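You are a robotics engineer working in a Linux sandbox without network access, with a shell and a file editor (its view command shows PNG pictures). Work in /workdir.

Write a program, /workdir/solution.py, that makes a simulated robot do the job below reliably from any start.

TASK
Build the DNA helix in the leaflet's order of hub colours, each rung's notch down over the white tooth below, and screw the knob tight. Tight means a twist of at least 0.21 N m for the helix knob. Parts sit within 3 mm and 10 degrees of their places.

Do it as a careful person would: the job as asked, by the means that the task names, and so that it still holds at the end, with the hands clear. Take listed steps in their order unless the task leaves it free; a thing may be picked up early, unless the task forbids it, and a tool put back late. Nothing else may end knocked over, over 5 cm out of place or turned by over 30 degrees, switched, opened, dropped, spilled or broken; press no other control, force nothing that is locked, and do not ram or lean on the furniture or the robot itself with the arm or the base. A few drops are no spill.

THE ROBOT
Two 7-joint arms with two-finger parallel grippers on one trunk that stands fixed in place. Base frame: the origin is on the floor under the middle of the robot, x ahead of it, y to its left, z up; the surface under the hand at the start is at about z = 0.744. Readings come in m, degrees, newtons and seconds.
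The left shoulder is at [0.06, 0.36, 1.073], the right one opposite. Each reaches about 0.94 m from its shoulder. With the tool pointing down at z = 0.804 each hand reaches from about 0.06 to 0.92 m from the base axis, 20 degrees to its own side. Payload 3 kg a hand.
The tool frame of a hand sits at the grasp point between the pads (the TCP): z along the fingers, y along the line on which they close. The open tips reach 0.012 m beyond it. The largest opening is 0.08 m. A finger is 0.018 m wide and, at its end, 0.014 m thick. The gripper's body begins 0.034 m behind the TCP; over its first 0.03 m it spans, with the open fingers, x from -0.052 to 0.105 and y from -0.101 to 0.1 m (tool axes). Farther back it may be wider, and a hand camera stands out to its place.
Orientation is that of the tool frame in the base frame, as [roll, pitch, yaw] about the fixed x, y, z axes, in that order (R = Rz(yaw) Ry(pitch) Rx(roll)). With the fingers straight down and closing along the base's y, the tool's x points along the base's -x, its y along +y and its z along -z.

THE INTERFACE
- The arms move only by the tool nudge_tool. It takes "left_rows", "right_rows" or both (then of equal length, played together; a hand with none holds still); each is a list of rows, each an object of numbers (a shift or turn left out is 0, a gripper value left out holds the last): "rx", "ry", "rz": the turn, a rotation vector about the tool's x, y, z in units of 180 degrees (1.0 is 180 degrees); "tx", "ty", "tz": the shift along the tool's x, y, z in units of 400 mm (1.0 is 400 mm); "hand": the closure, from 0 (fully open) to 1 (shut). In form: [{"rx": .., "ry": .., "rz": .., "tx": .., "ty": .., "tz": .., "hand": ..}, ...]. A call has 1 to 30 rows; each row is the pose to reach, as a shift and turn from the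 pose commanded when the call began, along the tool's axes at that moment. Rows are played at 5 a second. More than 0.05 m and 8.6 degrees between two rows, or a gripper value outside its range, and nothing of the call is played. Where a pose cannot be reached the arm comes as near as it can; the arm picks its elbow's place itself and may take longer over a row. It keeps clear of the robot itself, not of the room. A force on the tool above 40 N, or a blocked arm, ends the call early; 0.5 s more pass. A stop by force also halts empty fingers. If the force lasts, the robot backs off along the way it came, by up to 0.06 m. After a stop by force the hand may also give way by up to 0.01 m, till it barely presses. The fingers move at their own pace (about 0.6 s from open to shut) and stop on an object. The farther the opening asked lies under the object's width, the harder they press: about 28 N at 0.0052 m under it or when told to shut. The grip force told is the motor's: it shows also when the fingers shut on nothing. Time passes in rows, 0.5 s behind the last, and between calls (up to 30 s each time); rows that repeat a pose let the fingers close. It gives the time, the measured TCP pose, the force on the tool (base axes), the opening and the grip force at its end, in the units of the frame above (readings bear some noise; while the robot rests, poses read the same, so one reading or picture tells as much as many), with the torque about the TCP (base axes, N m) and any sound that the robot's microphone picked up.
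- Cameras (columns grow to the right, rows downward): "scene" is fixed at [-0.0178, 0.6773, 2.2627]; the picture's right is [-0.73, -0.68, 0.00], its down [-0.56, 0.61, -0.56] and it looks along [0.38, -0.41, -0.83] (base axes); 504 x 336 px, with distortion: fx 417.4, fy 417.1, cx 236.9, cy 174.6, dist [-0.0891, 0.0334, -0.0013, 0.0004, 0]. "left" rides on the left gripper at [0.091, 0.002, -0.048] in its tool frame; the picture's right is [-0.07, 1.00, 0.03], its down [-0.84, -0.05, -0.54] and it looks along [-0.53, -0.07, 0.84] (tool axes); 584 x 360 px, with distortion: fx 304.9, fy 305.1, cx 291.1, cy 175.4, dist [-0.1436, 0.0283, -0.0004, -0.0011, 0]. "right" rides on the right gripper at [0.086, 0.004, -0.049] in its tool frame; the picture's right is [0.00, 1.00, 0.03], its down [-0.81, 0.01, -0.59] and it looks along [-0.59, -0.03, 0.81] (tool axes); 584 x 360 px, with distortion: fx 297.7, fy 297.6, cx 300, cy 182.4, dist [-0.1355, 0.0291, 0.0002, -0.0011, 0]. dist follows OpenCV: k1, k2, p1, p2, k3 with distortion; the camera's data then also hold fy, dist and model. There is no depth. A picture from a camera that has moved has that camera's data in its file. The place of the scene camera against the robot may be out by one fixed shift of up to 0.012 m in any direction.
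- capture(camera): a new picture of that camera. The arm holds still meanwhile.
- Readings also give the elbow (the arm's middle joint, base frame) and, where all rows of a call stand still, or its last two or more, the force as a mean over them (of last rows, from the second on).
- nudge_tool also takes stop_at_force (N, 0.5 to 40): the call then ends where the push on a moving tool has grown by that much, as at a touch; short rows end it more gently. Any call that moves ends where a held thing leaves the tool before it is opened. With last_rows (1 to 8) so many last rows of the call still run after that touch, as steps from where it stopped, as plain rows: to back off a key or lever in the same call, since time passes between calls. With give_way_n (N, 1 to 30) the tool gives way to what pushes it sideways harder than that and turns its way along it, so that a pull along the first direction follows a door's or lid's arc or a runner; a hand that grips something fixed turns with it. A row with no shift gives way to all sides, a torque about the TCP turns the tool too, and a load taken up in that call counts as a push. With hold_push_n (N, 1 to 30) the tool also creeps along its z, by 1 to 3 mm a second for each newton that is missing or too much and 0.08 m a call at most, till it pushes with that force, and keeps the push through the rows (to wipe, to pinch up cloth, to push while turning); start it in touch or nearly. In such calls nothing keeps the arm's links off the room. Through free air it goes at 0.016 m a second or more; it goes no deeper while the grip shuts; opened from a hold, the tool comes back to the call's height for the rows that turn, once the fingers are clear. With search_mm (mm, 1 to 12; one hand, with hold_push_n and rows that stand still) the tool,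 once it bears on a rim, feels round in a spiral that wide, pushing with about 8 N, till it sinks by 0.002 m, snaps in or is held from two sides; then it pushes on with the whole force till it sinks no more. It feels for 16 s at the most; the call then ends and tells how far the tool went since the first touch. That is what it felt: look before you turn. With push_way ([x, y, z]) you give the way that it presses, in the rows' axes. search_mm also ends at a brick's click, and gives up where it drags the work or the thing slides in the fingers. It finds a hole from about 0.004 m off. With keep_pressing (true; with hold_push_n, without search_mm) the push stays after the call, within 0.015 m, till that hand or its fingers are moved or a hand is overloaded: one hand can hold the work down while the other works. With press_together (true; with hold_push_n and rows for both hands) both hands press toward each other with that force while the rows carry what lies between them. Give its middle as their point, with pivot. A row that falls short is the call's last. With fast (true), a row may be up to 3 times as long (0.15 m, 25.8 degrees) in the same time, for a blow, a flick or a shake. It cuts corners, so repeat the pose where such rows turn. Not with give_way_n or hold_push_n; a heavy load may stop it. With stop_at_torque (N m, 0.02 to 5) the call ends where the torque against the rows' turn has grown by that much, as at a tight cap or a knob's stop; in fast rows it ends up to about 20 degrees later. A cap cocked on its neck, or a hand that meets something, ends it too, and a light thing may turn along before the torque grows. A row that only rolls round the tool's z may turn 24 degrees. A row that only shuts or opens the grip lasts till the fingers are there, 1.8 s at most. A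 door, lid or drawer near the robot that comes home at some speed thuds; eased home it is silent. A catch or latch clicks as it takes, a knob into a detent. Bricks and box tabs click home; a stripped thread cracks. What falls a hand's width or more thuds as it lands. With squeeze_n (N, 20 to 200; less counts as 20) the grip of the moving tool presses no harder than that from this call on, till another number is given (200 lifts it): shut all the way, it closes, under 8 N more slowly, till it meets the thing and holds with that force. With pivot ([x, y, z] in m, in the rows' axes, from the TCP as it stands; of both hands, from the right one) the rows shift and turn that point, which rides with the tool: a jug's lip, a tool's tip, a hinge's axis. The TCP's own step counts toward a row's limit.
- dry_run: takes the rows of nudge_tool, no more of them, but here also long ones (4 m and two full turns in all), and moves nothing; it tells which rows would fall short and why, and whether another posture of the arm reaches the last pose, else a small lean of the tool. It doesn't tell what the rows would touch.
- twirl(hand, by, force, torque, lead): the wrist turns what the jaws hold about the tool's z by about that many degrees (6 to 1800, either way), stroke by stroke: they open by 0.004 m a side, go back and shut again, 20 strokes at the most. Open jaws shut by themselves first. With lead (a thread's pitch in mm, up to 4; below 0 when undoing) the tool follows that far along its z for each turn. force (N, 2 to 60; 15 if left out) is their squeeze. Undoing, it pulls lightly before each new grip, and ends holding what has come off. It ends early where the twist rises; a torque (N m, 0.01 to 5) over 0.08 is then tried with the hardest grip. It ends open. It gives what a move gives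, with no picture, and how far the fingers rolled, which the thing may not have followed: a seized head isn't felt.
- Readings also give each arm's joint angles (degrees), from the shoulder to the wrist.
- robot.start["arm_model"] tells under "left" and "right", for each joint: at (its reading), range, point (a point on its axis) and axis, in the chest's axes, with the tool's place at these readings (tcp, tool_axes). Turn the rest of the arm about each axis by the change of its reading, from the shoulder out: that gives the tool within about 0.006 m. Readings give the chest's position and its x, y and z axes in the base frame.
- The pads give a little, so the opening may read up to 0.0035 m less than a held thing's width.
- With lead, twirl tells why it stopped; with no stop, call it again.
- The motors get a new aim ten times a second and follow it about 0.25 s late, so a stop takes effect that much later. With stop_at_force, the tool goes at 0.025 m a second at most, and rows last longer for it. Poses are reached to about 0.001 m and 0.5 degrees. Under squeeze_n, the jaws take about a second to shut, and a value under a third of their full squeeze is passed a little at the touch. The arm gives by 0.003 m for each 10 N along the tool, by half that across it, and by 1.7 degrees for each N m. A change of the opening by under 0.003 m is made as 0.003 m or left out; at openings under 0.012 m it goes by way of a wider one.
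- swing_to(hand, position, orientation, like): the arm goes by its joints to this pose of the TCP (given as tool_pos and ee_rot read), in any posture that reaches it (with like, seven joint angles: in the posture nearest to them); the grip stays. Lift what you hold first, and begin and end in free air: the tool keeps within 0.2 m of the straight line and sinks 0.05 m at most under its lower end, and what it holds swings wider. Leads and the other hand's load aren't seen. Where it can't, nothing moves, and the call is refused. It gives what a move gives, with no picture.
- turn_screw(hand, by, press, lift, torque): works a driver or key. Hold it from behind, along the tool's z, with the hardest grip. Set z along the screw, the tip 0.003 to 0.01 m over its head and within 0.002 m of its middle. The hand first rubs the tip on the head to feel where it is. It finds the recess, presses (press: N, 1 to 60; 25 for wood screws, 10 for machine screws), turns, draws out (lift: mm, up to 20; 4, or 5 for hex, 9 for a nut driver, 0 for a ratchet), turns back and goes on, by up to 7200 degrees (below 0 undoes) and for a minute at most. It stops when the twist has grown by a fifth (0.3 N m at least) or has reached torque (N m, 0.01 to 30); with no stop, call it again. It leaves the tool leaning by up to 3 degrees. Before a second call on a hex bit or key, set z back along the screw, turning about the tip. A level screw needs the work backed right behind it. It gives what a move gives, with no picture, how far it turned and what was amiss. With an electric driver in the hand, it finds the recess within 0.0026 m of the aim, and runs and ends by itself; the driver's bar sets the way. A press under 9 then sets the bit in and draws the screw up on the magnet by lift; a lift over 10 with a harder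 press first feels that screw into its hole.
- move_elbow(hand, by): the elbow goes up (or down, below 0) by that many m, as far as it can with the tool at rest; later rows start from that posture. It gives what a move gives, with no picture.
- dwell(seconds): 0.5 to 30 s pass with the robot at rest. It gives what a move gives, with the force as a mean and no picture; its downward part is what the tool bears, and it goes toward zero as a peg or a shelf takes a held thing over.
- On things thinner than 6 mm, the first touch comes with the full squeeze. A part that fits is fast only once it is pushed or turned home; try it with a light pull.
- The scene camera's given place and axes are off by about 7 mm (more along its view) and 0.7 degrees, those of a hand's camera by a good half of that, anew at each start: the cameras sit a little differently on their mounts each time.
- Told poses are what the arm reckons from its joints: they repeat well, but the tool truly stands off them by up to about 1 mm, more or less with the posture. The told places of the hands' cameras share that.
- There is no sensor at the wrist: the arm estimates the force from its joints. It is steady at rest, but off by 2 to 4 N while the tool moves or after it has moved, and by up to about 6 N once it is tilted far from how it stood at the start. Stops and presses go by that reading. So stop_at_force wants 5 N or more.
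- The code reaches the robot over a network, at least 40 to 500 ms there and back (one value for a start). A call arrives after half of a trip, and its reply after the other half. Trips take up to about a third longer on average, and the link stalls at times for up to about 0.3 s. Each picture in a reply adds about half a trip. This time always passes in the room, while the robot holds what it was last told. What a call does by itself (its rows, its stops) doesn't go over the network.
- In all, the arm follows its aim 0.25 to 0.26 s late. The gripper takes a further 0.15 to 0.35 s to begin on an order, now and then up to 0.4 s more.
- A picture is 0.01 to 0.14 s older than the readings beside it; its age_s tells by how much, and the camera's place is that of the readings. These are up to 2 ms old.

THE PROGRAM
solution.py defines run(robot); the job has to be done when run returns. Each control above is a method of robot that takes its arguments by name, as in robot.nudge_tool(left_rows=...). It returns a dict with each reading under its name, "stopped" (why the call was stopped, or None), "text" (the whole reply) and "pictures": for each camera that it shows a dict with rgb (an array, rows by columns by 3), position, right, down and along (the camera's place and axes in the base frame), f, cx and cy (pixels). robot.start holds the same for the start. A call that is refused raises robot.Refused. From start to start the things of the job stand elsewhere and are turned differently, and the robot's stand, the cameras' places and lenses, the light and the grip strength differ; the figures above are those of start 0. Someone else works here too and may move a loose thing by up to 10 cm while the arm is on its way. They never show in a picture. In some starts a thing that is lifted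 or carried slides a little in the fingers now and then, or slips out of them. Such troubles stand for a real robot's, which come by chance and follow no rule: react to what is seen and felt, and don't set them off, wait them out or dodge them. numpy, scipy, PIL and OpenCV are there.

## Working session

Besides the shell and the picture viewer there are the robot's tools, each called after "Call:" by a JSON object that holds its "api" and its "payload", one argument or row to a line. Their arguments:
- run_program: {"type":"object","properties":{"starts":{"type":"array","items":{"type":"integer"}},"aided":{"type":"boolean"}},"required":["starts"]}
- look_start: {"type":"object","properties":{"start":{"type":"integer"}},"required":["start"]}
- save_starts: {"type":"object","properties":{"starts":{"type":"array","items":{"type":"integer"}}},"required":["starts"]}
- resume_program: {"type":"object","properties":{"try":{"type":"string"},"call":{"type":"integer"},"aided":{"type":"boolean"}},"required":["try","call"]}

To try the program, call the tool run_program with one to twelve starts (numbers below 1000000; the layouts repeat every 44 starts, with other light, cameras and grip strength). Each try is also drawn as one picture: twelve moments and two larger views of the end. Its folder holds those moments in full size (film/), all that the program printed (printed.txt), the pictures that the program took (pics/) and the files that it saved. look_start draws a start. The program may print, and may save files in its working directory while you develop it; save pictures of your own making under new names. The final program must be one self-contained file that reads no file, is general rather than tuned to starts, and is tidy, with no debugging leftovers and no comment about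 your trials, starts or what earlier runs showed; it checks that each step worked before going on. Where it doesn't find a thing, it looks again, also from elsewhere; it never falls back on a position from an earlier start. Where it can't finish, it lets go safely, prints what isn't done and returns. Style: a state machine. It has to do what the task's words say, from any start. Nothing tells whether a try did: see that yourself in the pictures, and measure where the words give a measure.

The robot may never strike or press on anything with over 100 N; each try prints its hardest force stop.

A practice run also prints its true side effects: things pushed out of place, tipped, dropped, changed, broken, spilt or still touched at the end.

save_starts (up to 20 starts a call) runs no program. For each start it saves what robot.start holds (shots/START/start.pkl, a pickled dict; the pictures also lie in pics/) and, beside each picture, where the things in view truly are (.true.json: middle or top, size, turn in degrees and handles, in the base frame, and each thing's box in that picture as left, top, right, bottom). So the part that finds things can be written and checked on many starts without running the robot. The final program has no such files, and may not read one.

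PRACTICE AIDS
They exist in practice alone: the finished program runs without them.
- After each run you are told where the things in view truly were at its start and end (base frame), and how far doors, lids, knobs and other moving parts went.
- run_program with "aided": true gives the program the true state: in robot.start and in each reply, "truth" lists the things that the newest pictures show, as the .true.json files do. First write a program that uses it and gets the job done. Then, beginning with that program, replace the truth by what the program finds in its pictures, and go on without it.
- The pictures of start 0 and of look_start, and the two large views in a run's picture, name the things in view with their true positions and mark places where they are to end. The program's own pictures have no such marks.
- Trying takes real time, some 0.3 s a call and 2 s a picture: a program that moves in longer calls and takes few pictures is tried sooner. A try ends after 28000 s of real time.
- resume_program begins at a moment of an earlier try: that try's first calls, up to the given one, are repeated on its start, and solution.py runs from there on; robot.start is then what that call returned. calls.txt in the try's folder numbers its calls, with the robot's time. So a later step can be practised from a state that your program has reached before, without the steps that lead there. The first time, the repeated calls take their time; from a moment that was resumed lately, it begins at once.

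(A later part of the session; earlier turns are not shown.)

```bash
cd /workdir && ls && wc -l src/*.py dev.py && cat src/p1_geometry.py
```

```text
__pycache__
base.py
dev.py
e1.py
ed.py
lp.sh
mk.sh
mont.py
off.py
pics
res.py
runs
shots
solution.py
src
start0
summ.py
tmp
tools.py
up.py
vt.py
  149 src/p1_geometry.py
  565 src/p2_vision.py
  422 src/p3_motion.py
  763 src/p4_job.py
  107 dev.py
 2006 total
"""Builds the DNA helix in the leaflet's order and screws the knob tight.

Each rung is fetched from its tray and laid on the bare table, taken again by one bar with
the hand leaning away from the hub (so that the hand passes the rod), lined up over the rod
while the other hand's camera watches, and led all the way down on to the tooth below.
Lengths are in metres, angles in degrees, and places in the base frame unless told otherwise.
"""
from collections import Counter, namedtuple
from dataclasses import dataclass, field, replace
from enum import Enum, auto
from functools import cached_property, lru_cache
from heapq import heappop, heappush
from itertools import count, product

import cv2
import numpy as np
from scipy.ndimage import gaussian_filter1d, maximum_filter1d
from scipy.optimize import least_squares
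from scipy.spatial.transform import Rotation

# ---------------------------------------------------------------------------- the kit
# A rung's own frame: origin under the hub, the bar of the hub's colour along -x, the notch
# along -y. The stand's frame is that of the lowest rung, at the height of the table.
RUNG_COUNT = 10
TWIST, NOTCH = 36.0, -90.0
HUB_RADIUS, HUB_HEIGHT, HOLE_RADIUS = 0.016, 0.015, 0.0045
BAR_ROOT, BAR_END, BAR_HALF, BAR_LOW, BAR_HIGH = 0.0155, 0.049, 0.0056, 0.002, 0.0116
RUNG_HALF, CAP_ORBIT, CAP_HALF = 0.058, 0.053, 0.0165
TOOTH_ORBIT, TOOTH_HEIGHT = 0.012, 0.004
BASE_RADIUS, BASE_HEIGHT, COLLAR_TOP = 0.0648, 0.0145, 0.026
ROD_RADIUS, ROD_TOP, PITCH = 0.004, 0.191, 0.00125
KNOB_RADIUS, KNOB_HEIGHT, STEM_RADIUS, STEM_HEIGHT = 0.016, 0.021, 0.007, 0.007
TRAY_HALF, TRAY_FLOOR, TRAY_RIM, TRAY_WALL = (0.155, 0.1125), 0.004, 0.016, 0.003
SHEET_WIDTH, SHEET_LEAN = 0.42, 28.0
HEADER_HEIGHT, HEADER_END, LETTER_SIZE = 0.2545, 0.18, 0.00784
PARTNER = {"red": "green", "green": "red", "blue": "yellow", "yellow": "blue"}
HUE = {"red": 33.0, "yellow": 78.0, "green": 160.0, "blue": 251.0}
TRAY_HUE = 72.0

# ---------------------------------------------------------------------------- geometry
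UP = np.array([0.0, 0.0, 1.0])
FINGERS_DOWN = np.diag([-1.0, 1.0, -1.0])


def wrap(angle):
    return (angle + 180.0) % 360.0 - 180.0


def unit(vector):
    return vector / np.linalg.norm(vector)


def heading(angle):
    """The level unit vector(s) at this bearing."""
    angle = np.radians(angle)
    return np.stack([np.cos(angle), np.sin(angle), np.zeros_like(angle)], axis=-1)


def bearing(vector):
    return np.degrees(np.arctan2(vector[1], vector[0]))


def gap(a, b):
    """The level distance between two points."""
    return float(np.hypot(a[0] - b[0], a[1] - b[1]))


def turned(yaw=0.0, pitch=0.0, roll=0.0):
    """Rz(yaw) Ry(pitch) Rx(roll)."""
    angles = np.radians([yaw, pitch, roll])
    (cz, cy, cx), (sz, sy, sx) = np.cos(angles), np.sin(angles)
    return np.array([[cz * cy, cz * sy * sx - sz * cx, cz * sy * cx + sz * sx],
                     [sz * cy, sz * sy * sx + cz * cx, sz * sy * cx - cz * sx],
                     [-sy, cy * sx, cy * cx]])


class Frame(namedtuple("Frame", "R p")):
    """A rigid placement: axes as the columns of R, origin p."""

    def __call__(self, points):
        return np.asarray(points) @ self.R.T + self.p

    def __matmul__(self, inner):
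        return Frame(self.R @ inner.R, self(inner.p))

    def inverse(self):
        return Frame(self.R.T, -self.R.T @ self.p)


def placed(p, yaw=0.0, pitch=0.0, roll=0.0):
    return Frame(turned(yaw, pitch, roll), np.asarray(p, float))


@dataclass(eq=False)
class Thing:
    """Something that stands upright: p is the middle of its underside."""
    p: np.ndarray
    yaw: float = 0.0
    colour: str = ""

    @property
    def frame(self):
        return placed(self.p, self.yaw)

    @property
    def name(self):
        return f"{self.colour} rung" if self.colour else "knob"

    def turnings(self):
        """The knob, which has no colour, is round and may be taken as turned any way."""
        return [self] if self.colour else [replace(self, yaw=yaw) for yaw in range(0, 360, 20)]


@dataclass(frozen=True, eq=False)
class Pose:
    """A place of the TCP. At yaw 0 the hand's camera looks along +x; a positive tilt swings
    the fingers forward, which brings the camera down. Yaw counts on past a half turn."""
    p: np.ndarray
    yaw: float
    tilt: float = 0.0
    roll: float = 0.0

    @staticmethod
    def of(frame, near):
        """The pose of a tool's frame, with its yaw counted near the one given."""
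        angles = Rotation.from_matrix(frame.R @ FINGERS_DOWN).as_euler("ZYX", degrees=True)
        return Pose(frame.p, near + wrap(angles[0] - near), -angles[1], angles[2])

    @cached_property
    def frame(self):
        return Frame(turned(self.yaw, -self.tilt, self.roll) @ FINGERS_DOWN, self.p)

    def shifted(self, shift):
        return replace(self, p=self.p + shift)

    def at_height(self, z):
        return self.shifted(UP * (z - self.p[2]))

    def backed_off(self, distance):
        return self.shifted(-self.frame.R[:, 2] * distance)

    def towards(self, goal, step, turn):
        """Evenly spaced poses up to the goal, no more than step and turn apart."""
        swing = np.array([goal.yaw - self.yaw, goal.tilt - self.tilt, goal.roll - self.roll])
        shift = goal.p - self.p
        steps = int(np.ceil(max(np.linalg.norm(shift) / step, np.linalg.norm(swing) / turn, 1)))
        start = np.array([self.yaw, self.tilt, self.roll])
        return [Pose(self.p + shift * share, *(start + swing * share))
                for share in np.arange(1, steps + 1) / steps]
```

```bash
cd /workdir && cat src/p2_vision.py
```

```text
# ---------------------------------------------------------------------------- shapes
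# A part is convex. Its tone names what marks it out in a picture; without one it only hides.
Part = namedtuple("Part", "points tone")


def drum(radius, low, high, tone=None):
    ring = heading(np.arange(0.0, 360.0, 6.0)) * radius
    return Part(np.vstack([ring + UP * low, ring + UP * high]), tone)


def block(xs, ys, zs, tone=None):
    return Part(np.array(list(product(xs, ys, zs)), float), tone)


@lru_cache
def rung_parts(colour):
    across, heights = (-BAR_HALF, BAR_HALF), (BAR_LOW, BAR_HIGH)
    parts = [drum(HUB_RADIUS, 0.0, HUB_HEIGHT, colour),
             drum(HUB_RADIUS, HUB_HEIGHT, HUB_HEIGHT, "any"),
             drum(HOLE_RADIUS, HUB_HEIGHT, HUB_HEIGHT, "dark"),
             block((-BAR_END, -BAR_ROOT), across, heights, colour),
             block((BAR_ROOT, BAR_END), across, heights, PARTNER[colour])]
    parts += [block((side * BAR_END, side * RUNG_HALF), (-CAP_HALF, CAP_HALF), (0.001, 0.014))
              for side in (-1, 1)]
    tooth = drum(0.003, HUB_HEIGHT, HUB_HEIGHT + TOOTH_HEIGHT).points
    parts.append(Part(tooth + heading(NOTCH + TWIST) * TOOTH_ORBIT, None))
    parts.append(block((-0.004, 0.004), (-HUB_RADIUS, -0.012), (0.0, HUB_HEIGHT)))
    return parts


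BASE_PARTS = [drum(BASE_RADIUS, 0.0, BASE_HEIGHT, "black")]
ROD_PARTS = [drum(ROD_RADIUS, COLLAR_TOP, ROD_TOP, "any")]
STAND_PARTS = BASE_PARTS + ROD_PARTS + [drum(HUB_RADIUS, COLLAR_TOP, COLLAR_TOP, "any")]
KNOB_PARTS = [drum(KNOB_RADIUS - 0.0014, STEM_HEIGHT, KNOB_HEIGHT - 0.001, "black"),
              drum(STEM_RADIUS, 0.0, STEM_HEIGHT, "black")]
TRAY_PARTS = [block((-TRAY_HALF[0], TRAY_HALF[0]), (-TRAY_HALF[1], TRAY_HALF[1]),
                    (0.0, TRAY_RIM), "tan")]


def parts_of(thing):
    return rung_parts(thing.colour) if thing.colour else KNOB_PARTS


def finger_parts(opening, margin):
    """The two fingers in the tool's frame."""
    inner = opening / 2 - margin
    tips = block((-0.009 - margin, 0.009 + margin), (inner, inner + 0.014 + 2 * margin),
                 (0.012 + margin,)).points
    roots = block((-0.012 - margin, 0.012 + margin), (inner, inner + 0.03 + 2 * margin),
                  (-0.04,)).points
    return [Part(np.vstack([tips, roots]) * (1, side, 1), None) for side in (-1, 1)]


def moved(parts, frame):
    """The parts as mere screens, put in this frame."""
    return [Part(frame(part.points), None) for part in parts]


# ---------------------------------------------------------------------------- pictures
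def told_frame(picture):
    axes = np.array([picture["right"], picture["down"], picture["along"]], float).T
    return Frame(Rotation.from_matrix(axes).as_matrix(), np.array(picture["position"], float))


class View:
    """A picture with the place of its camera. What the screens hide reads as NaN."""

    def __init__(self, picture, frame, cast, screens=()):
        self.frame = frame
        self.focal = np.array([picture["f"], picture.get("fy", picture["f"])])
        self.centre = np.array([picture["cx"], picture["cy"]])
        self.dist = np.array(picture.get("dist", np.zeros(5)), float)
        self.rgb = (picture["rgb"] / cast).astype(np.float32)
        self.blind = np.zeros(self.rgb.shape[:2], np.uint8)
        for screen in screens:
            hull = cv2.convexHull(np.round(self.project(screen.points)).astype(np.int32))
            cv2.fillConvexPoly(self.blind, hull, 1)

    def project(self, points, frame=None):
        local = (frame or self.frame).inverse()(points)
        depth = np.maximum(local[..., 2], 0.01)
        x, y = local[..., 0] / depth, local[..., 1] / depth
        k1, k2, p1, p2, k3 = self.dist
        r2 = np.minimum(x * x + y * y, 3.0)
        gain = 1 + r2 * (k1 + r2 * (k2 + r2 * k3))
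        bent = np.stack([x * (gain + 2 * p1 * y) + p2 * (r2 + 2 * x * x),
                         y * (gain + 2 * p2 * x) + p1 * (r2 + 2 * y * y)], axis=-1)
        return np.clip(bent * self.focal + self.centre, -1e4, 1e4)

    def on_level(self, pixel, z):
        """The point at height z that this pixel shows."""
        bent = ((np.asarray(pixel, float) - self.centre) / self.focal).reshape(1, 1, 2)
        flat = cv2.undistortPoints(bent, np.eye(3), self.dist).ravel()
        ray = self.frame.R @ np.append(flat, 1.0)
        return self.frame.p + ray * (z - self.frame.p[2]) / ray[2]

    @cached_property
    def tones(self):
        """For each tone a picture that rises by about 1 from the background to the thing."""
        smooth = cv2.GaussianBlur(self.rgb, (0, 0), 0.6)
        smooth[self.blind > 0] = np.nan
        total = smooth.sum(axis=2) + 15.0
        red, green, blue = np.moveaxis(smooth, 2, 0) / total
        chroma = (red - green) / np.sqrt(2) + 1j * (red + green - 2 * blue) / np.sqrt(6)
        tones = {"dark": -2.0 * np.log(total), "vivid": np.abs(chroma) / 0.25}
        for colour, hue in HUE.items():
            tint = chroma * np.exp(-1j * np.radians(hue))
            tones[colour] = np.clip(tint.real - 1.2 * np.abs(tint.imag), 0.0, None) / 0.22
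        tan = (chroma * np.exp(-1j * np.radians(TRAY_HUE))).real
        tones["tan"] = np.clip(tan, 0.0, 0.07) / 0.05
        tones["black"] = tones["dark"] - 0.4 * tones["tan"]
        tones["any"] = np.dstack([tones["dark"], 4 * chroma.real, 4 * chroma.imag])
        return {name: layer.astype(np.float32) for name, layer in tones.items()}

    def read(self, tone, pixels):
        pixels = pixels.astype(np.float32)
        return cv2.remap(self.tones[tone], pixels[..., 0], pixels[..., 1], cv2.INTER_LINEAR,
                         borderValue=np.nan)

    def sample(self, tone, points):
        return self.read(tone, self.project(points))

    def paint(self, colour, points):
        """From 0 to 1, how surely each point shows in this colour."""
        return np.clip((self.sample(colour, points) - 0.4) / 0.2, 0.0, 1.0)

    def shows(self, point):
        return bool(np.isfinite(self.sample("dark", np.reshape(point, (1, 1, 3)))))


def level_grid(middle, half_x, half_y, step):
    """Points of a level patch, rows along x and columns along y."""
    xs, ys = np.meshgrid(np.arange(-half_x, half_x, step), np.arange(-half_y, half_y, step),
                         indexing="ij")
    return middle + np.stack([xs, ys, np.zeros_like(xs)], axis=-1)


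def colour_cast(views, grid):
    """The tint of the grey table, which is the least warm of the large things in this patch."""
    rgb = np.array([cv2.remap(cv2.blur(view.rgb, (7, 7)), view.project(grid).astype(np.float32),
                              None, cv2.INTER_NEAREST) for view in views])
    rgb = rgb[np.isfinite([view.sample("dark", grid) for view in views]) & (rgb.min(axis=3) > 30)]
    tints = rgb / rgb.mean(axis=1, keepdims=True)
    cast = tints[np.argsort(tints[:, 0] - tints[:, 2])[len(tints) // 4]]
    for _ in range(5):
        cast = tints[np.linalg.norm(tints - cast, axis=1) < 0.06].mean(axis=0)
    return cast


def mean_seen(layers, least=1):
    """The mean of the layers without what is hidden, made up with zeros to this many."""
    return np.nansum(layers, axis=0) / np.maximum(np.isfinite(layers).sum(axis=0), least)


def peaks(score, floor, apart):
    """Indices of the local maxima above the floor, best first."""
    crest = cv2.dilate(score, np.ones((apart, apart), np.uint8))
    found = np.argwhere((score >= crest) & (score > floor))
    return sorted(map(tuple, found), key=lambda index: -score[index])


# ---------------------------------------------------------------------------- outline fitting
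Fit = namedtuple("Fit", "frame support seen")


def outline(view, frame, parts, screens):
    """Yields tone, points (in the thing's frame) and outward picture normals along the parts'
    outlines, without the stretches that lie behind another part, merge with one of the same
    tone, or meet a screen. A flat part is a marking on top, which hides nothing."""
    solids = [frame(part.points) for part in parts] + [screen.points for screen in screens]
    tones = [part.tone for part in parts] + [None] * len(screens)
    marking = [np.ptp(part.points[:, 2]) == 0 for part in parts] + [False] * len(screens)
    depths = [np.linalg.norm(points.mean(axis=0) - view.frame.p) for points in solids[:len(parts)]]
    depths += [0.0] * len(screens)
    flats = [view.project(points) for points in solids]
    rings = [cv2.convexHull(flat.astype(np.float32), returnPoints=False)[:, 0] for flat in flats]
    walls = []
    for flat, ring in zip(flats, rings):
        sides = np.roll(flat[ring], -1, axis=0) - flat[ring]
        lengths = np.linalg.norm(sides, axis=1) + 1e-9
        walls.append((flat[ring], sides[:, ::-1] * (1, -1) / lengths[:, None], lengths))
    for index, part in enumerate(parts):
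        if part.tone is None:
            continue
        _, normals, lengths = walls[index]
        ends = np.cumsum(lengths)
        marks = np.linspace(0.0, ends[-1], int(np.clip(ends[-1] / 2, 8, 400)), endpoint=False)
        side = np.searchsorted(ends, marks, side="right")
        corners = part.points[rings[index]]
        left = ((ends[side] - marks) / lengths[side])[:, None]
        points = corners[side] * left + np.roll(corners, -1, axis=0)[side] * (1 - left)
        pixels = view.project(frame(points))
        depth = np.linalg.norm(frame(points) - view.frame.p, axis=1)
        free = np.ones(len(points), bool)
        for other, (starts, outward, _) in enumerate(walls):
            if other == index or marking[other] or marking[index] and tones[other]:
                continue
            outside = np.max(pixels @ outward.T - np.sum(starts * outward, axis=1), axis=1)
            if tones[other] == part.tone or marking[index] or other >= len(parts):
                free &= outside > 1.0
            else:
                free &= (outside > -2.0) | (depth < depths[other])
        if free.any():
            yield part.tone, points[free], normals[side][free]


def edges(view, tone, pixels, normals, reach):
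    """Where the tone falls off along each normal: the offset in pixels, whether there is such
    an edge, and whether the place shows in the picture at all."""
    steps = np.arange(-reach - 1.5, reach + 1.6, 0.5)
    profile = view.read(tone, pixels[:, None] + steps[:, None] * normals[:, None])
    fall = profile[:, :-4] - profile[:, 4:]
    if tone == "any":
        fall = np.linalg.norm(fall, axis=2)
    visible = np.isfinite(fall).all(axis=1)
    fall = np.nan_to_num(fall)
    steps = steps[2:-2]
    crest = (fall[:, 1:-1] >= fall[:, :-2]) & (fall[:, 1:-1] > fall[:, 2:])
    merit = crest * fall[:, 1:-1] * np.exp(-0.5 * (steps[1:-1] / reach) ** 2)
    best = np.argmax(merit, axis=1)
    before, peak, after = (fall[np.arange(len(fall)), best + shift] for shift in range(3))
    bend = np.maximum(2 * peak - before - after, 1e-6)
    offset = steps[best + 1] + 0.25 * np.clip((after - before) / bend, -1, 1)
    return offset, visible & (merit.max(axis=1) > 0.12), visible


def nudged(frame, change):
    """The frame after a small shift (m) and turn (degrees) along its own x, y, z."""
    return frame @ placed(change[:3], change[5], change[4], change[3])


def fit_outline(views, parts, frame, spread, screens=(), reaches=(5, 3, 2, 1.5, 1.5)):
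    """Moves the frame till the parts' outlines lie on the edges in the views. The spread says
    how far it may be off along and about its x, y and z. Support is the share of the outline
    in view that found its edge."""
    spread = np.asarray(spread, float)
    change = np.zeros(6)
    support = seen = 0
    for reach in reaches:
        now = nudged(frame, change * spread)
        probes = [nudged(frame, (change + 0.01 * axis) * spread) for axis in np.eye(6)]
        slopes, offsets, seen = [np.zeros((0, 6))], [np.zeros(0)], 0
        for view in views:
            for tone, points, normals in outline(view, now, parts, screens):
                pixels = view.project(now(points))
                offset, found, visible = edges(view, tone, pixels, normals, reach)
                slope = [np.sum((view.project(probe(points)) - pixels) * normals, axis=1) / 0.01
                         for probe in probes]
                slopes.append(np.transpose(slope)[found])
                offsets.append(offset[found])
                seen += int(visible.sum())
        slopes, offsets = np.vstack(slopes), np.concatenate(offsets)
        step = np.zeros(6)
        for width in (reach, reach / 2, reach / 3, reach / 3):
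            weights = 0.5 / (1 + ((offsets - slopes @ step) / width) ** 2) ** 2
            weighted = slopes.T * weights
            step = np.linalg.solve(weighted @ slopes + np.eye(6), weighted @ offsets - change)
        change += step
        support = np.sum(np.abs(offsets - slopes @ step) < 1.0) / max(seen, 1)
    return Fit(nudged(frame, change * spread), support, seen)


def fit_thing(views, parts, frame, spread, screens=()):
    """The bars pin a rung down except along their length, so several places are tried."""
    fits = [fit_outline(views, parts, frame @ placed((slide, 0.0, 0.0)), spread, screens)
            for slide in (0.0, 0.005, -0.005)]
    return max(fits, key=lambda fit: fit.support)


def flat_spread(shift, turn):
    return (shift, shift, 0.0, 0.0, 0.0, turn)


def upright(frame, colour=""):
    return Thing(frame.p, bearing(frame.R[:, 0]), colour)


# ---------------------------------------------------------------------------- finding things
YAWS = np.arange(0.0, 360.0, 4.0)


def bar_match(views, hub, colour):
    """For each of the YAWS, from 0 to 1, how well a rung's two bars show around this point."""
    spokes = heading(YAWS)[:, None] * np.linspace(0.021, 0.044, 8)[:, None]
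    own, other = (mean_seen(np.hstack([view.paint(tone, hub + side * spokes) for view in views]).T, 8)
                  for tone, side in ((colour, -1), (PARTNER[colour], 1)))
    return gaussian_filter1d(np.sqrt(own * other), 1.5, mode="wrap")


def find_rungs(view, middle, half_x, half_y, ground):
    """The rungs that lie flat within this patch; ground(p) is the floor's point under p."""
    grid = level_grid(middle + UP * BAR_HIGH, half_x, half_y, 0.002)
    disc = cv2.getStructuringElement(cv2.MORPH_ELLIPSE, (15, 15)).astype(np.float32)
    hints = []
    for colour in HUE:
        filled = cv2.filter2D(np.nan_to_num(view.paint(colour, grid)), -1, disc / disc.sum())
        for index in peaks(cv2.GaussianBlur(filled, (0, 0), 1.0), 0.55, 9):
            bars = bar_match([view], grid[index], colour)
            if bars.max() > 0.35:
                hints.append((bars.max() + filled[index], colour,
                              placed(ground(grid[index]), YAWS[np.argmax(bars)])))
    rungs = []
    for _, colour, frame in sorted(hints, key=lambda hint: -hint[0]):
        fit = fit_thing([view], rung_parts(colour), frame @ placed((0.003, 0.0, 0.0)),
                        flat_spread(0.005, 8.0))
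        if fit.support > 0.5 and all(gap(rung.p, fit.frame.p) > 0.025 for rung in rungs):
            rungs.append(upright(fit.frame, colour))
    return rungs


def fit_threaded(views, rung, foot):
    """The fit of a rung on the rod, which may be down at its place or up on the tooth."""
    rod = moved([drum(ROD_RADIUS, rung.p[2] - foot[2] + HUB_HEIGHT, ROD_TOP)], placed(foot))
    fits = [fit_outline(views, parts_of(rung), placed(rung.p + UP * lift, rung.yaw),
                        (0.0004, 0.0004, 0.003, 1.5, 1.5, 3.0), rod) for lift in (0.0, 0.0035)]
    return max(fits, key=lambda fit: fit.support)


def find_threaded(views, goal, foot):
    """The rung of the goal's colour that is on the rod at about its height, however turned."""
    bars = bar_match(views, goal.p + UP * BAR_HIGH, goal.colour)
    top = goal.p + UP * HUB_HEIGHT + 0.011 * heading(YAWS)[None]
    hub = mean_seen(np.ravel([view.paint(goal.colour, top) for view in views]))
    fit = fit_threaded(views, replace(goal, yaw=YAWS[np.argmax(bars)]), foot)
    if bars.max() > 0.45 and hub > 0.5 and fit.support > 0.3:
        return upright(fit.frame, goal.colour)
    return None


def find_discs(views, middle, half_x, half_y, parts):
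    """Places of a black round thing standing at the middle's height, the likeliest first."""
    radius, top = parts[0].points[:, 0].max(), parts[0].points[:, 2].max()
    step = min(radius / 10, 0.003)
    grid = level_grid(middle + UP * 0.8 * top, half_x + 2 * radius, half_y + 2 * radius, step)
    around = heading(np.arange(0.0, 360.0, 15.0))

    def shifted(layer, shift):
        matrix = np.float32([[1, 0, -shift[1] / step], [0, 1, -shift[0] / step]])
        return cv2.warpAffine(layer, matrix, layer.shape[::-1], borderValue=np.nan)

    total, seen = np.zeros(grid.shape[:2]), np.zeros(grid.shape[:2])
    for view in views:
        black, vivid = view.sample("black", grid), view.sample("vivid", grid)
        for way in around:
            inside, outside = way * (0.95 * radius - 0.005), way * (1.03 * radius + 0.005)
            rim = np.tanh(2.0 * (shifted(black, inside) - shifted(black, outside)))
            rim -= shifted(vivid, inside) > 0.5
            total += np.nan_to_num(rim)
            seen += np.isfinite(rim)
    score = cv2.GaussianBlur(total / np.maximum(seen, len(around)), (0, 0), 1.0)
    found = []
    for index in peaks(score, 0.22, int(2 * radius / step))[:20]:
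        fit = fit_outline(views, parts, placed(grid[index] - UP * 0.8 * top),
                          flat_spread(0.005, 0.0))
        if fit.support > 0.3:
            found.append((fit.support * score[index], fit.frame.p))
    return [place for _, place in sorted(found, key=lambda item: -item[0])]


def find_trays(views, middle, half_x, half_y):
    """The trays on the table at the middle's height."""
    step = 0.004
    length, width = (2 * half / step for half in TRAY_HALF)
    hints = []
    for yaw in np.arange(0.0, 180.0, 4.0):
        reach = np.hypot(half_x, half_y)
        grid = placed(middle + UP * TRAY_RIM, yaw)(level_grid(np.zeros(3), reach, reach, step))
        tan = mean_seen(np.sign([view.sample("tan", grid) - 0.45 for view in views]))
        inner, edge, outer = (cv2.boxFilter(tan, -1, (round(width + grow), round(length + grow)),
                                            normalize=False) for grow in (-8, 0, 8))
        score = (2 * edge - inner - outer) / (16 * (length + width))
        hints += [(score[index], placed(grid[index] - UP * TRAY_RIM, yaw))
                  for index in peaks(score, 0.45, 25)]
    trays = []
    for _, frame in sorted(hints, key=lambda hint: -hint[0]):
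        if len(trays) < 2 and all(gap(tray.p, frame.p) > 0.2 for tray in trays):
            trays.append(upright(fit_outline(views, TRAY_PARTS, frame,
                                             flat_spread(0.01, 3.0)).frame))
    return trays


def find_tooth(views, foot):
    """The yaw of the bare stand, from the white tooth on its collar; None if none stands out."""
    yaws = np.arange(0.0, 360.0)
    orbits = TOOTH_ORBIT + np.linspace(-0.002, 0.002, 5)[:, None, None]
    scores = []
    for view in views:
        frame = fit_outline([view], STAND_PARTS, placed(foot), (0.002, 0.002, 0.001, 0, 0, 0)).frame
        ring = frame(heading(yaws + NOTCH) * orbits + UP * (COLLAR_TOP + TOOTH_HEIGHT / 2))
        light = gaussian_filter1d(-view.sample("dark", ring).mean(axis=0) / 2, 5.0, mode="wrap")
        sight = unit((frame.p - view.frame.p) * (1, 1, 0))
        spokes = ring[2] - frame.p
        light[(spokes @ sight > 0) & (np.abs(np.cross(spokes, sight)[:, 2]) < 0.006)] = np.nan
        beside = np.fmax(np.roll(light, 30), np.roll(light, -30))
        scores.append(light - beside)
    score = gaussian_filter1d(mean_seen(scores, 2), 3.0, mode="wrap")
    best = np.argmax(score)
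    rival = score[np.abs(wrap(yaws - yaws[best])) > 30].max()
    return wrap(yaws[best]) if score[best] > max(0.08, 2.5 * rival) else None


def rod_offset(view, foot, low):
    """The level direction across the line of sight, and how far the rod (above the height low)
    stands off the foot in that direction; None for that if its two edges do not show."""
    across = unit(np.cross(UP, foot - view.frame.p))
    step = 0.0002
    shifts = np.arange(-0.012, 0.012, step)
    heights = np.linspace(max(low, ROD_TOP - 0.08), ROD_TOP - 0.003, 50)
    points = foot + shifts[:, None] * across + heights[:, None, None] * UP
    pixel = gap(foot, view.frame.p) / view.focal[0]
    edge = np.linalg.norm(view.sample("any", points + across * pixel / 2)
                          - view.sample("any", points - across * pixel / 2), axis=2)
    rows = np.isfinite(edge).all(axis=1)
    if rows.sum() < 8:
        return across, None
    profile = np.tanh(edge[rows] / 0.3).mean(axis=0)
    radius = round(ROD_RADIUS / step)
    beyond = np.maximum(np.roll(profile, radius + 12), np.roll(profile, -radius - 12))
    score = np.sqrt(np.roll(profile, radius) * np.roll(profile, -radius)) - beyond / 2
    score[np.abs(shifts) > 0.005] = 0.0
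    return across, shifts[np.argmax(score)] if score.max() > 0.08 else None


def fit_mounts(sightings):
    """From (camera number, view, rung) for many views: how each of the two cameras truly sits
    against the place that its views assume. None if the views are too few or disagree."""
    hubs, rows = [], []
    for camera, view, rung in sightings:
        same = [number for number, hub in enumerate(hubs)
                if hub.colour == rung.colour and gap(hub.p, rung.p) < 0.025]
        if not same:
            hubs.append(rung)
        rows.append((camera, view, same[0] if same else len(hubs) - 1,
                     view.project(rung.p + UP * HUB_HEIGHT)))
    if min(sum(row[0] == camera for row in rows) for camera in (0, 1)) < 10:
        return None
    tops = np.array([hub.p for hub in hubs]) + UP * HUB_HEIGHT

    def fixes(guess):
        return [nudged(placed(np.zeros(3)), change * np.repeat((0.003, 0.3), 3))
                for change in guess[:12].reshape(2, 6)]

    def misses(guess):
        places = tops + 0.01 * guess[13:].reshape(-1, 2) @ np.eye(2, 3) + UP * 0.001 * guess[12]
        fix = fixes(guess)
        return np.concatenate([view.project(places[number], view.frame @ fix[camera]) - pixel
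                               for camera, view, number, pixel in rows])

    guess = np.zeros(13 + 2 * len(hubs))
    for loss in ("soft_l1", "cauchy"):
        guess = least_squares(lambda guess: np.append(misses(guess) / 0.5, guess[:13]),
                              guess, loss=loss).x
    return fixes(guess) if np.median(np.abs(misses(guess))) < 0.7 else None


# ---------------------------------------------------------------------------- the leaflet
def find_header(view, stand):
    """The frame of the leaflet's top line: a long dark ridge, level, somewhere behind the
    stand. Its x points away from the reader. None if no such line shows."""
    step = 0.002
    middle = stand + (0.32, 0.0, HEADER_HEIGHT)
    grid = level_grid(middle, 0.3, 0.5, step)
    above, on, below = (cv2.blur(view.sample("dark", grid + UP * rise), (3, 1))
                        for rise in (0.007, 0.0, -0.007))
    ridge = np.clip(np.nan_to_num(on - np.maximum(above, below)), -0.1, 0.5)
    centre = (ridge.shape[1] / 2, ridge.shape[0] / 2)
    best = (0.12, None)
    for yaw in np.arange(-35.0, 35.0, 0.5):
        level = cv2.warpAffine(ridge, cv2.getRotationMatrix2D(centre, -yaw, 1.0), ridge.shape[::-1])
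        score = cv2.blur(level, (int(0.8 * SHEET_WIDTH / step), 3))
        index = np.unravel_index(np.argmax(score), score.shape)
        if score[index] > best[0]:
            best = (score[index], placed(middle, yaw) @ placed(grid[index] - middle))
    return best[1]


# Bold capitals in hundredths of an em: the advance, then strokes as x, y, x, y, ...
GLYPHS = {
    "B": (72, (14, 6, 14, 66, 50, 66, 58, 53, 48, 38, 14, 38, 50, 37, 60, 21, 50, 6, 14, 6)),
    "D": (72, (14, 6, 14, 66, 45, 66, 58, 53, 60, 36, 58, 19, 45, 6, 14, 6)),
    "E": (67, (56, 66, 14, 66, 14, 6, 57, 6), (14, 37, 53, 37)),
    "G": (78, (63, 54, 52, 66, 28, 66, 13, 50, 13, 22, 28, 6, 50, 6, 65, 14, 65, 32, 46, 32)),
    "L": (61, (14, 66, 14, 6, 53, 6)),
    "N": (72, (14, 6, 14, 66, 58, 6, 58, 66)),
    "O": (78, (28, 6, 12, 22, 12, 50, 28, 66, 50, 66, 66, 50, 66, 22, 50, 6, 28, 6)),
    "R": (72, (14, 6, 14, 66, 50, 66, 59, 52, 48, 37, 14, 37), (42, 35, 61, 6)),
    "U": (72, (14, 66, 14, 20, 26, 6, 46, 6, 58, 20, 58, 66)),
    "W": (94, (9, 66, 25, 6, 47, 66, 69, 6, 85, 66)),
    "Y": (67, (11, 66, 33, 32, 56, 66), (33, 32, 33, 6)),
}
SPACE = 28


@lru_cache
def word_picture(word):
    """The word between two spaces at 16 pixels an em, blurred, and its advance in pixels."""
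    advance = SPACE + sum(GLYPHS[letter][0] for letter in word)
    ink = np.zeros((100, advance + SPACE), np.uint8)
    pen = SPACE
    for letter in word:
        width, *strokes = GLYPHS[letter]
        lines = [np.reshape(stroke, (-1, 2)) + (pen, 14) for stroke in strokes]
        cv2.polylines(ink, [line.astype(np.int32) for line in lines], False, 255, 13)
        pen += width
    small = cv2.resize(ink[::-1].astype(np.float32), None, fx=0.16, fy=0.16,
                       interpolation=cv2.INTER_AREA)
    small = cv2.GaussianBlur(small, (0, 0), 1.8)
    return small - small.mean(axis=1, keepdims=True), round(advance * 0.16)


def best_wording(strip, counts):
    """The order of these colour words that fits the end of the strip best: (score, order,
    the column where the last word ends)."""
    level = gaussian_filter1d(strip, 40.0, axis=1)
    matches = {}
    for colour in counts:
        picture, advance = word_picture(colour.upper())
        match = cv2.matchTemplate(strip - level, picture, cv2.TM_CCOEFF_NORMED).max(axis=0)
        matches[colour] = np.pad(match * advance, (0, picture.shape[1] - 1))

    @lru_cache(maxsize=None)
    def tail(left):
        """For each column, the score of the words left if they begin there, and the first."""
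        if not left:
            ink = cv2.blur(strip[6:-6].mean(axis=0)[None] - strip.min(axis=0), (25, 1))[0]
            return -150.0 * np.roll(ink, -17) / max(np.percentile(ink, 75), 0.05), None
        options = []
        for colour in sorted(set(left)):
            index = left.index(colour)
            rest = tail(left[:index] + left[index + 1:])[0]
            advance = word_picture(colour.upper())[1]
            rest = np.pad(maximum_filter1d(rest, 3)[advance:], (0, advance), constant_values=-1e4)
            options.append(matches[colour] + rest)
        return np.max(options, axis=0), np.array(sorted(set(left)))[np.argmax(options, axis=0)]

    left = sorted(counts.elements())
    score = tail(tuple(left))[0]
    column, order = int(np.argmax(score)), []
    while left:
        order.append(str(tail(tuple(left))[1][column]))
        left.remove(order[-1])
        column += word_picture(order[-1].upper())[1] - 1
        column += int(np.argmax(tail(tuple(left))[0][column:column + 3]))
    return score.max(), tuple(order), column


def read_header(view, header, counts):
    """The colours that the top line lists, and the frame at the sheet's middle on that line.
    None if the words match badly or are partly hidden."""
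    readings = []
    for scale in np.arange(0.955, 1.05, 0.015):
        step = scale * LETTER_SIZE / 16
        along, down = np.meshgrid(np.arange(0.3, -0.3, -step), np.arange(-9.5, 10) * step)
        points = np.stack([np.zeros_like(along), along, -down], axis=-1)
        dark = view.sample("dark", (header @ placed(np.zeros(3), 0.0, SHEET_LEAN))(points))
        score, order, end = best_wording(np.nan_to_num(dark - dark.min(axis=0)), counts)
        length = sum(word_picture(colour.upper())[1] for colour in order)
        whole = np.isfinite(dark[:, max(end - length, 0):end + 40]).all()
        readings.append((score / length, order, along[0, end], whole))
    match, order, end, whole = max(readings)
    if match < 0.6 or not whole:
        return None
    return order, header @ placed((0.0, end + HEADER_END, 0.0))
```

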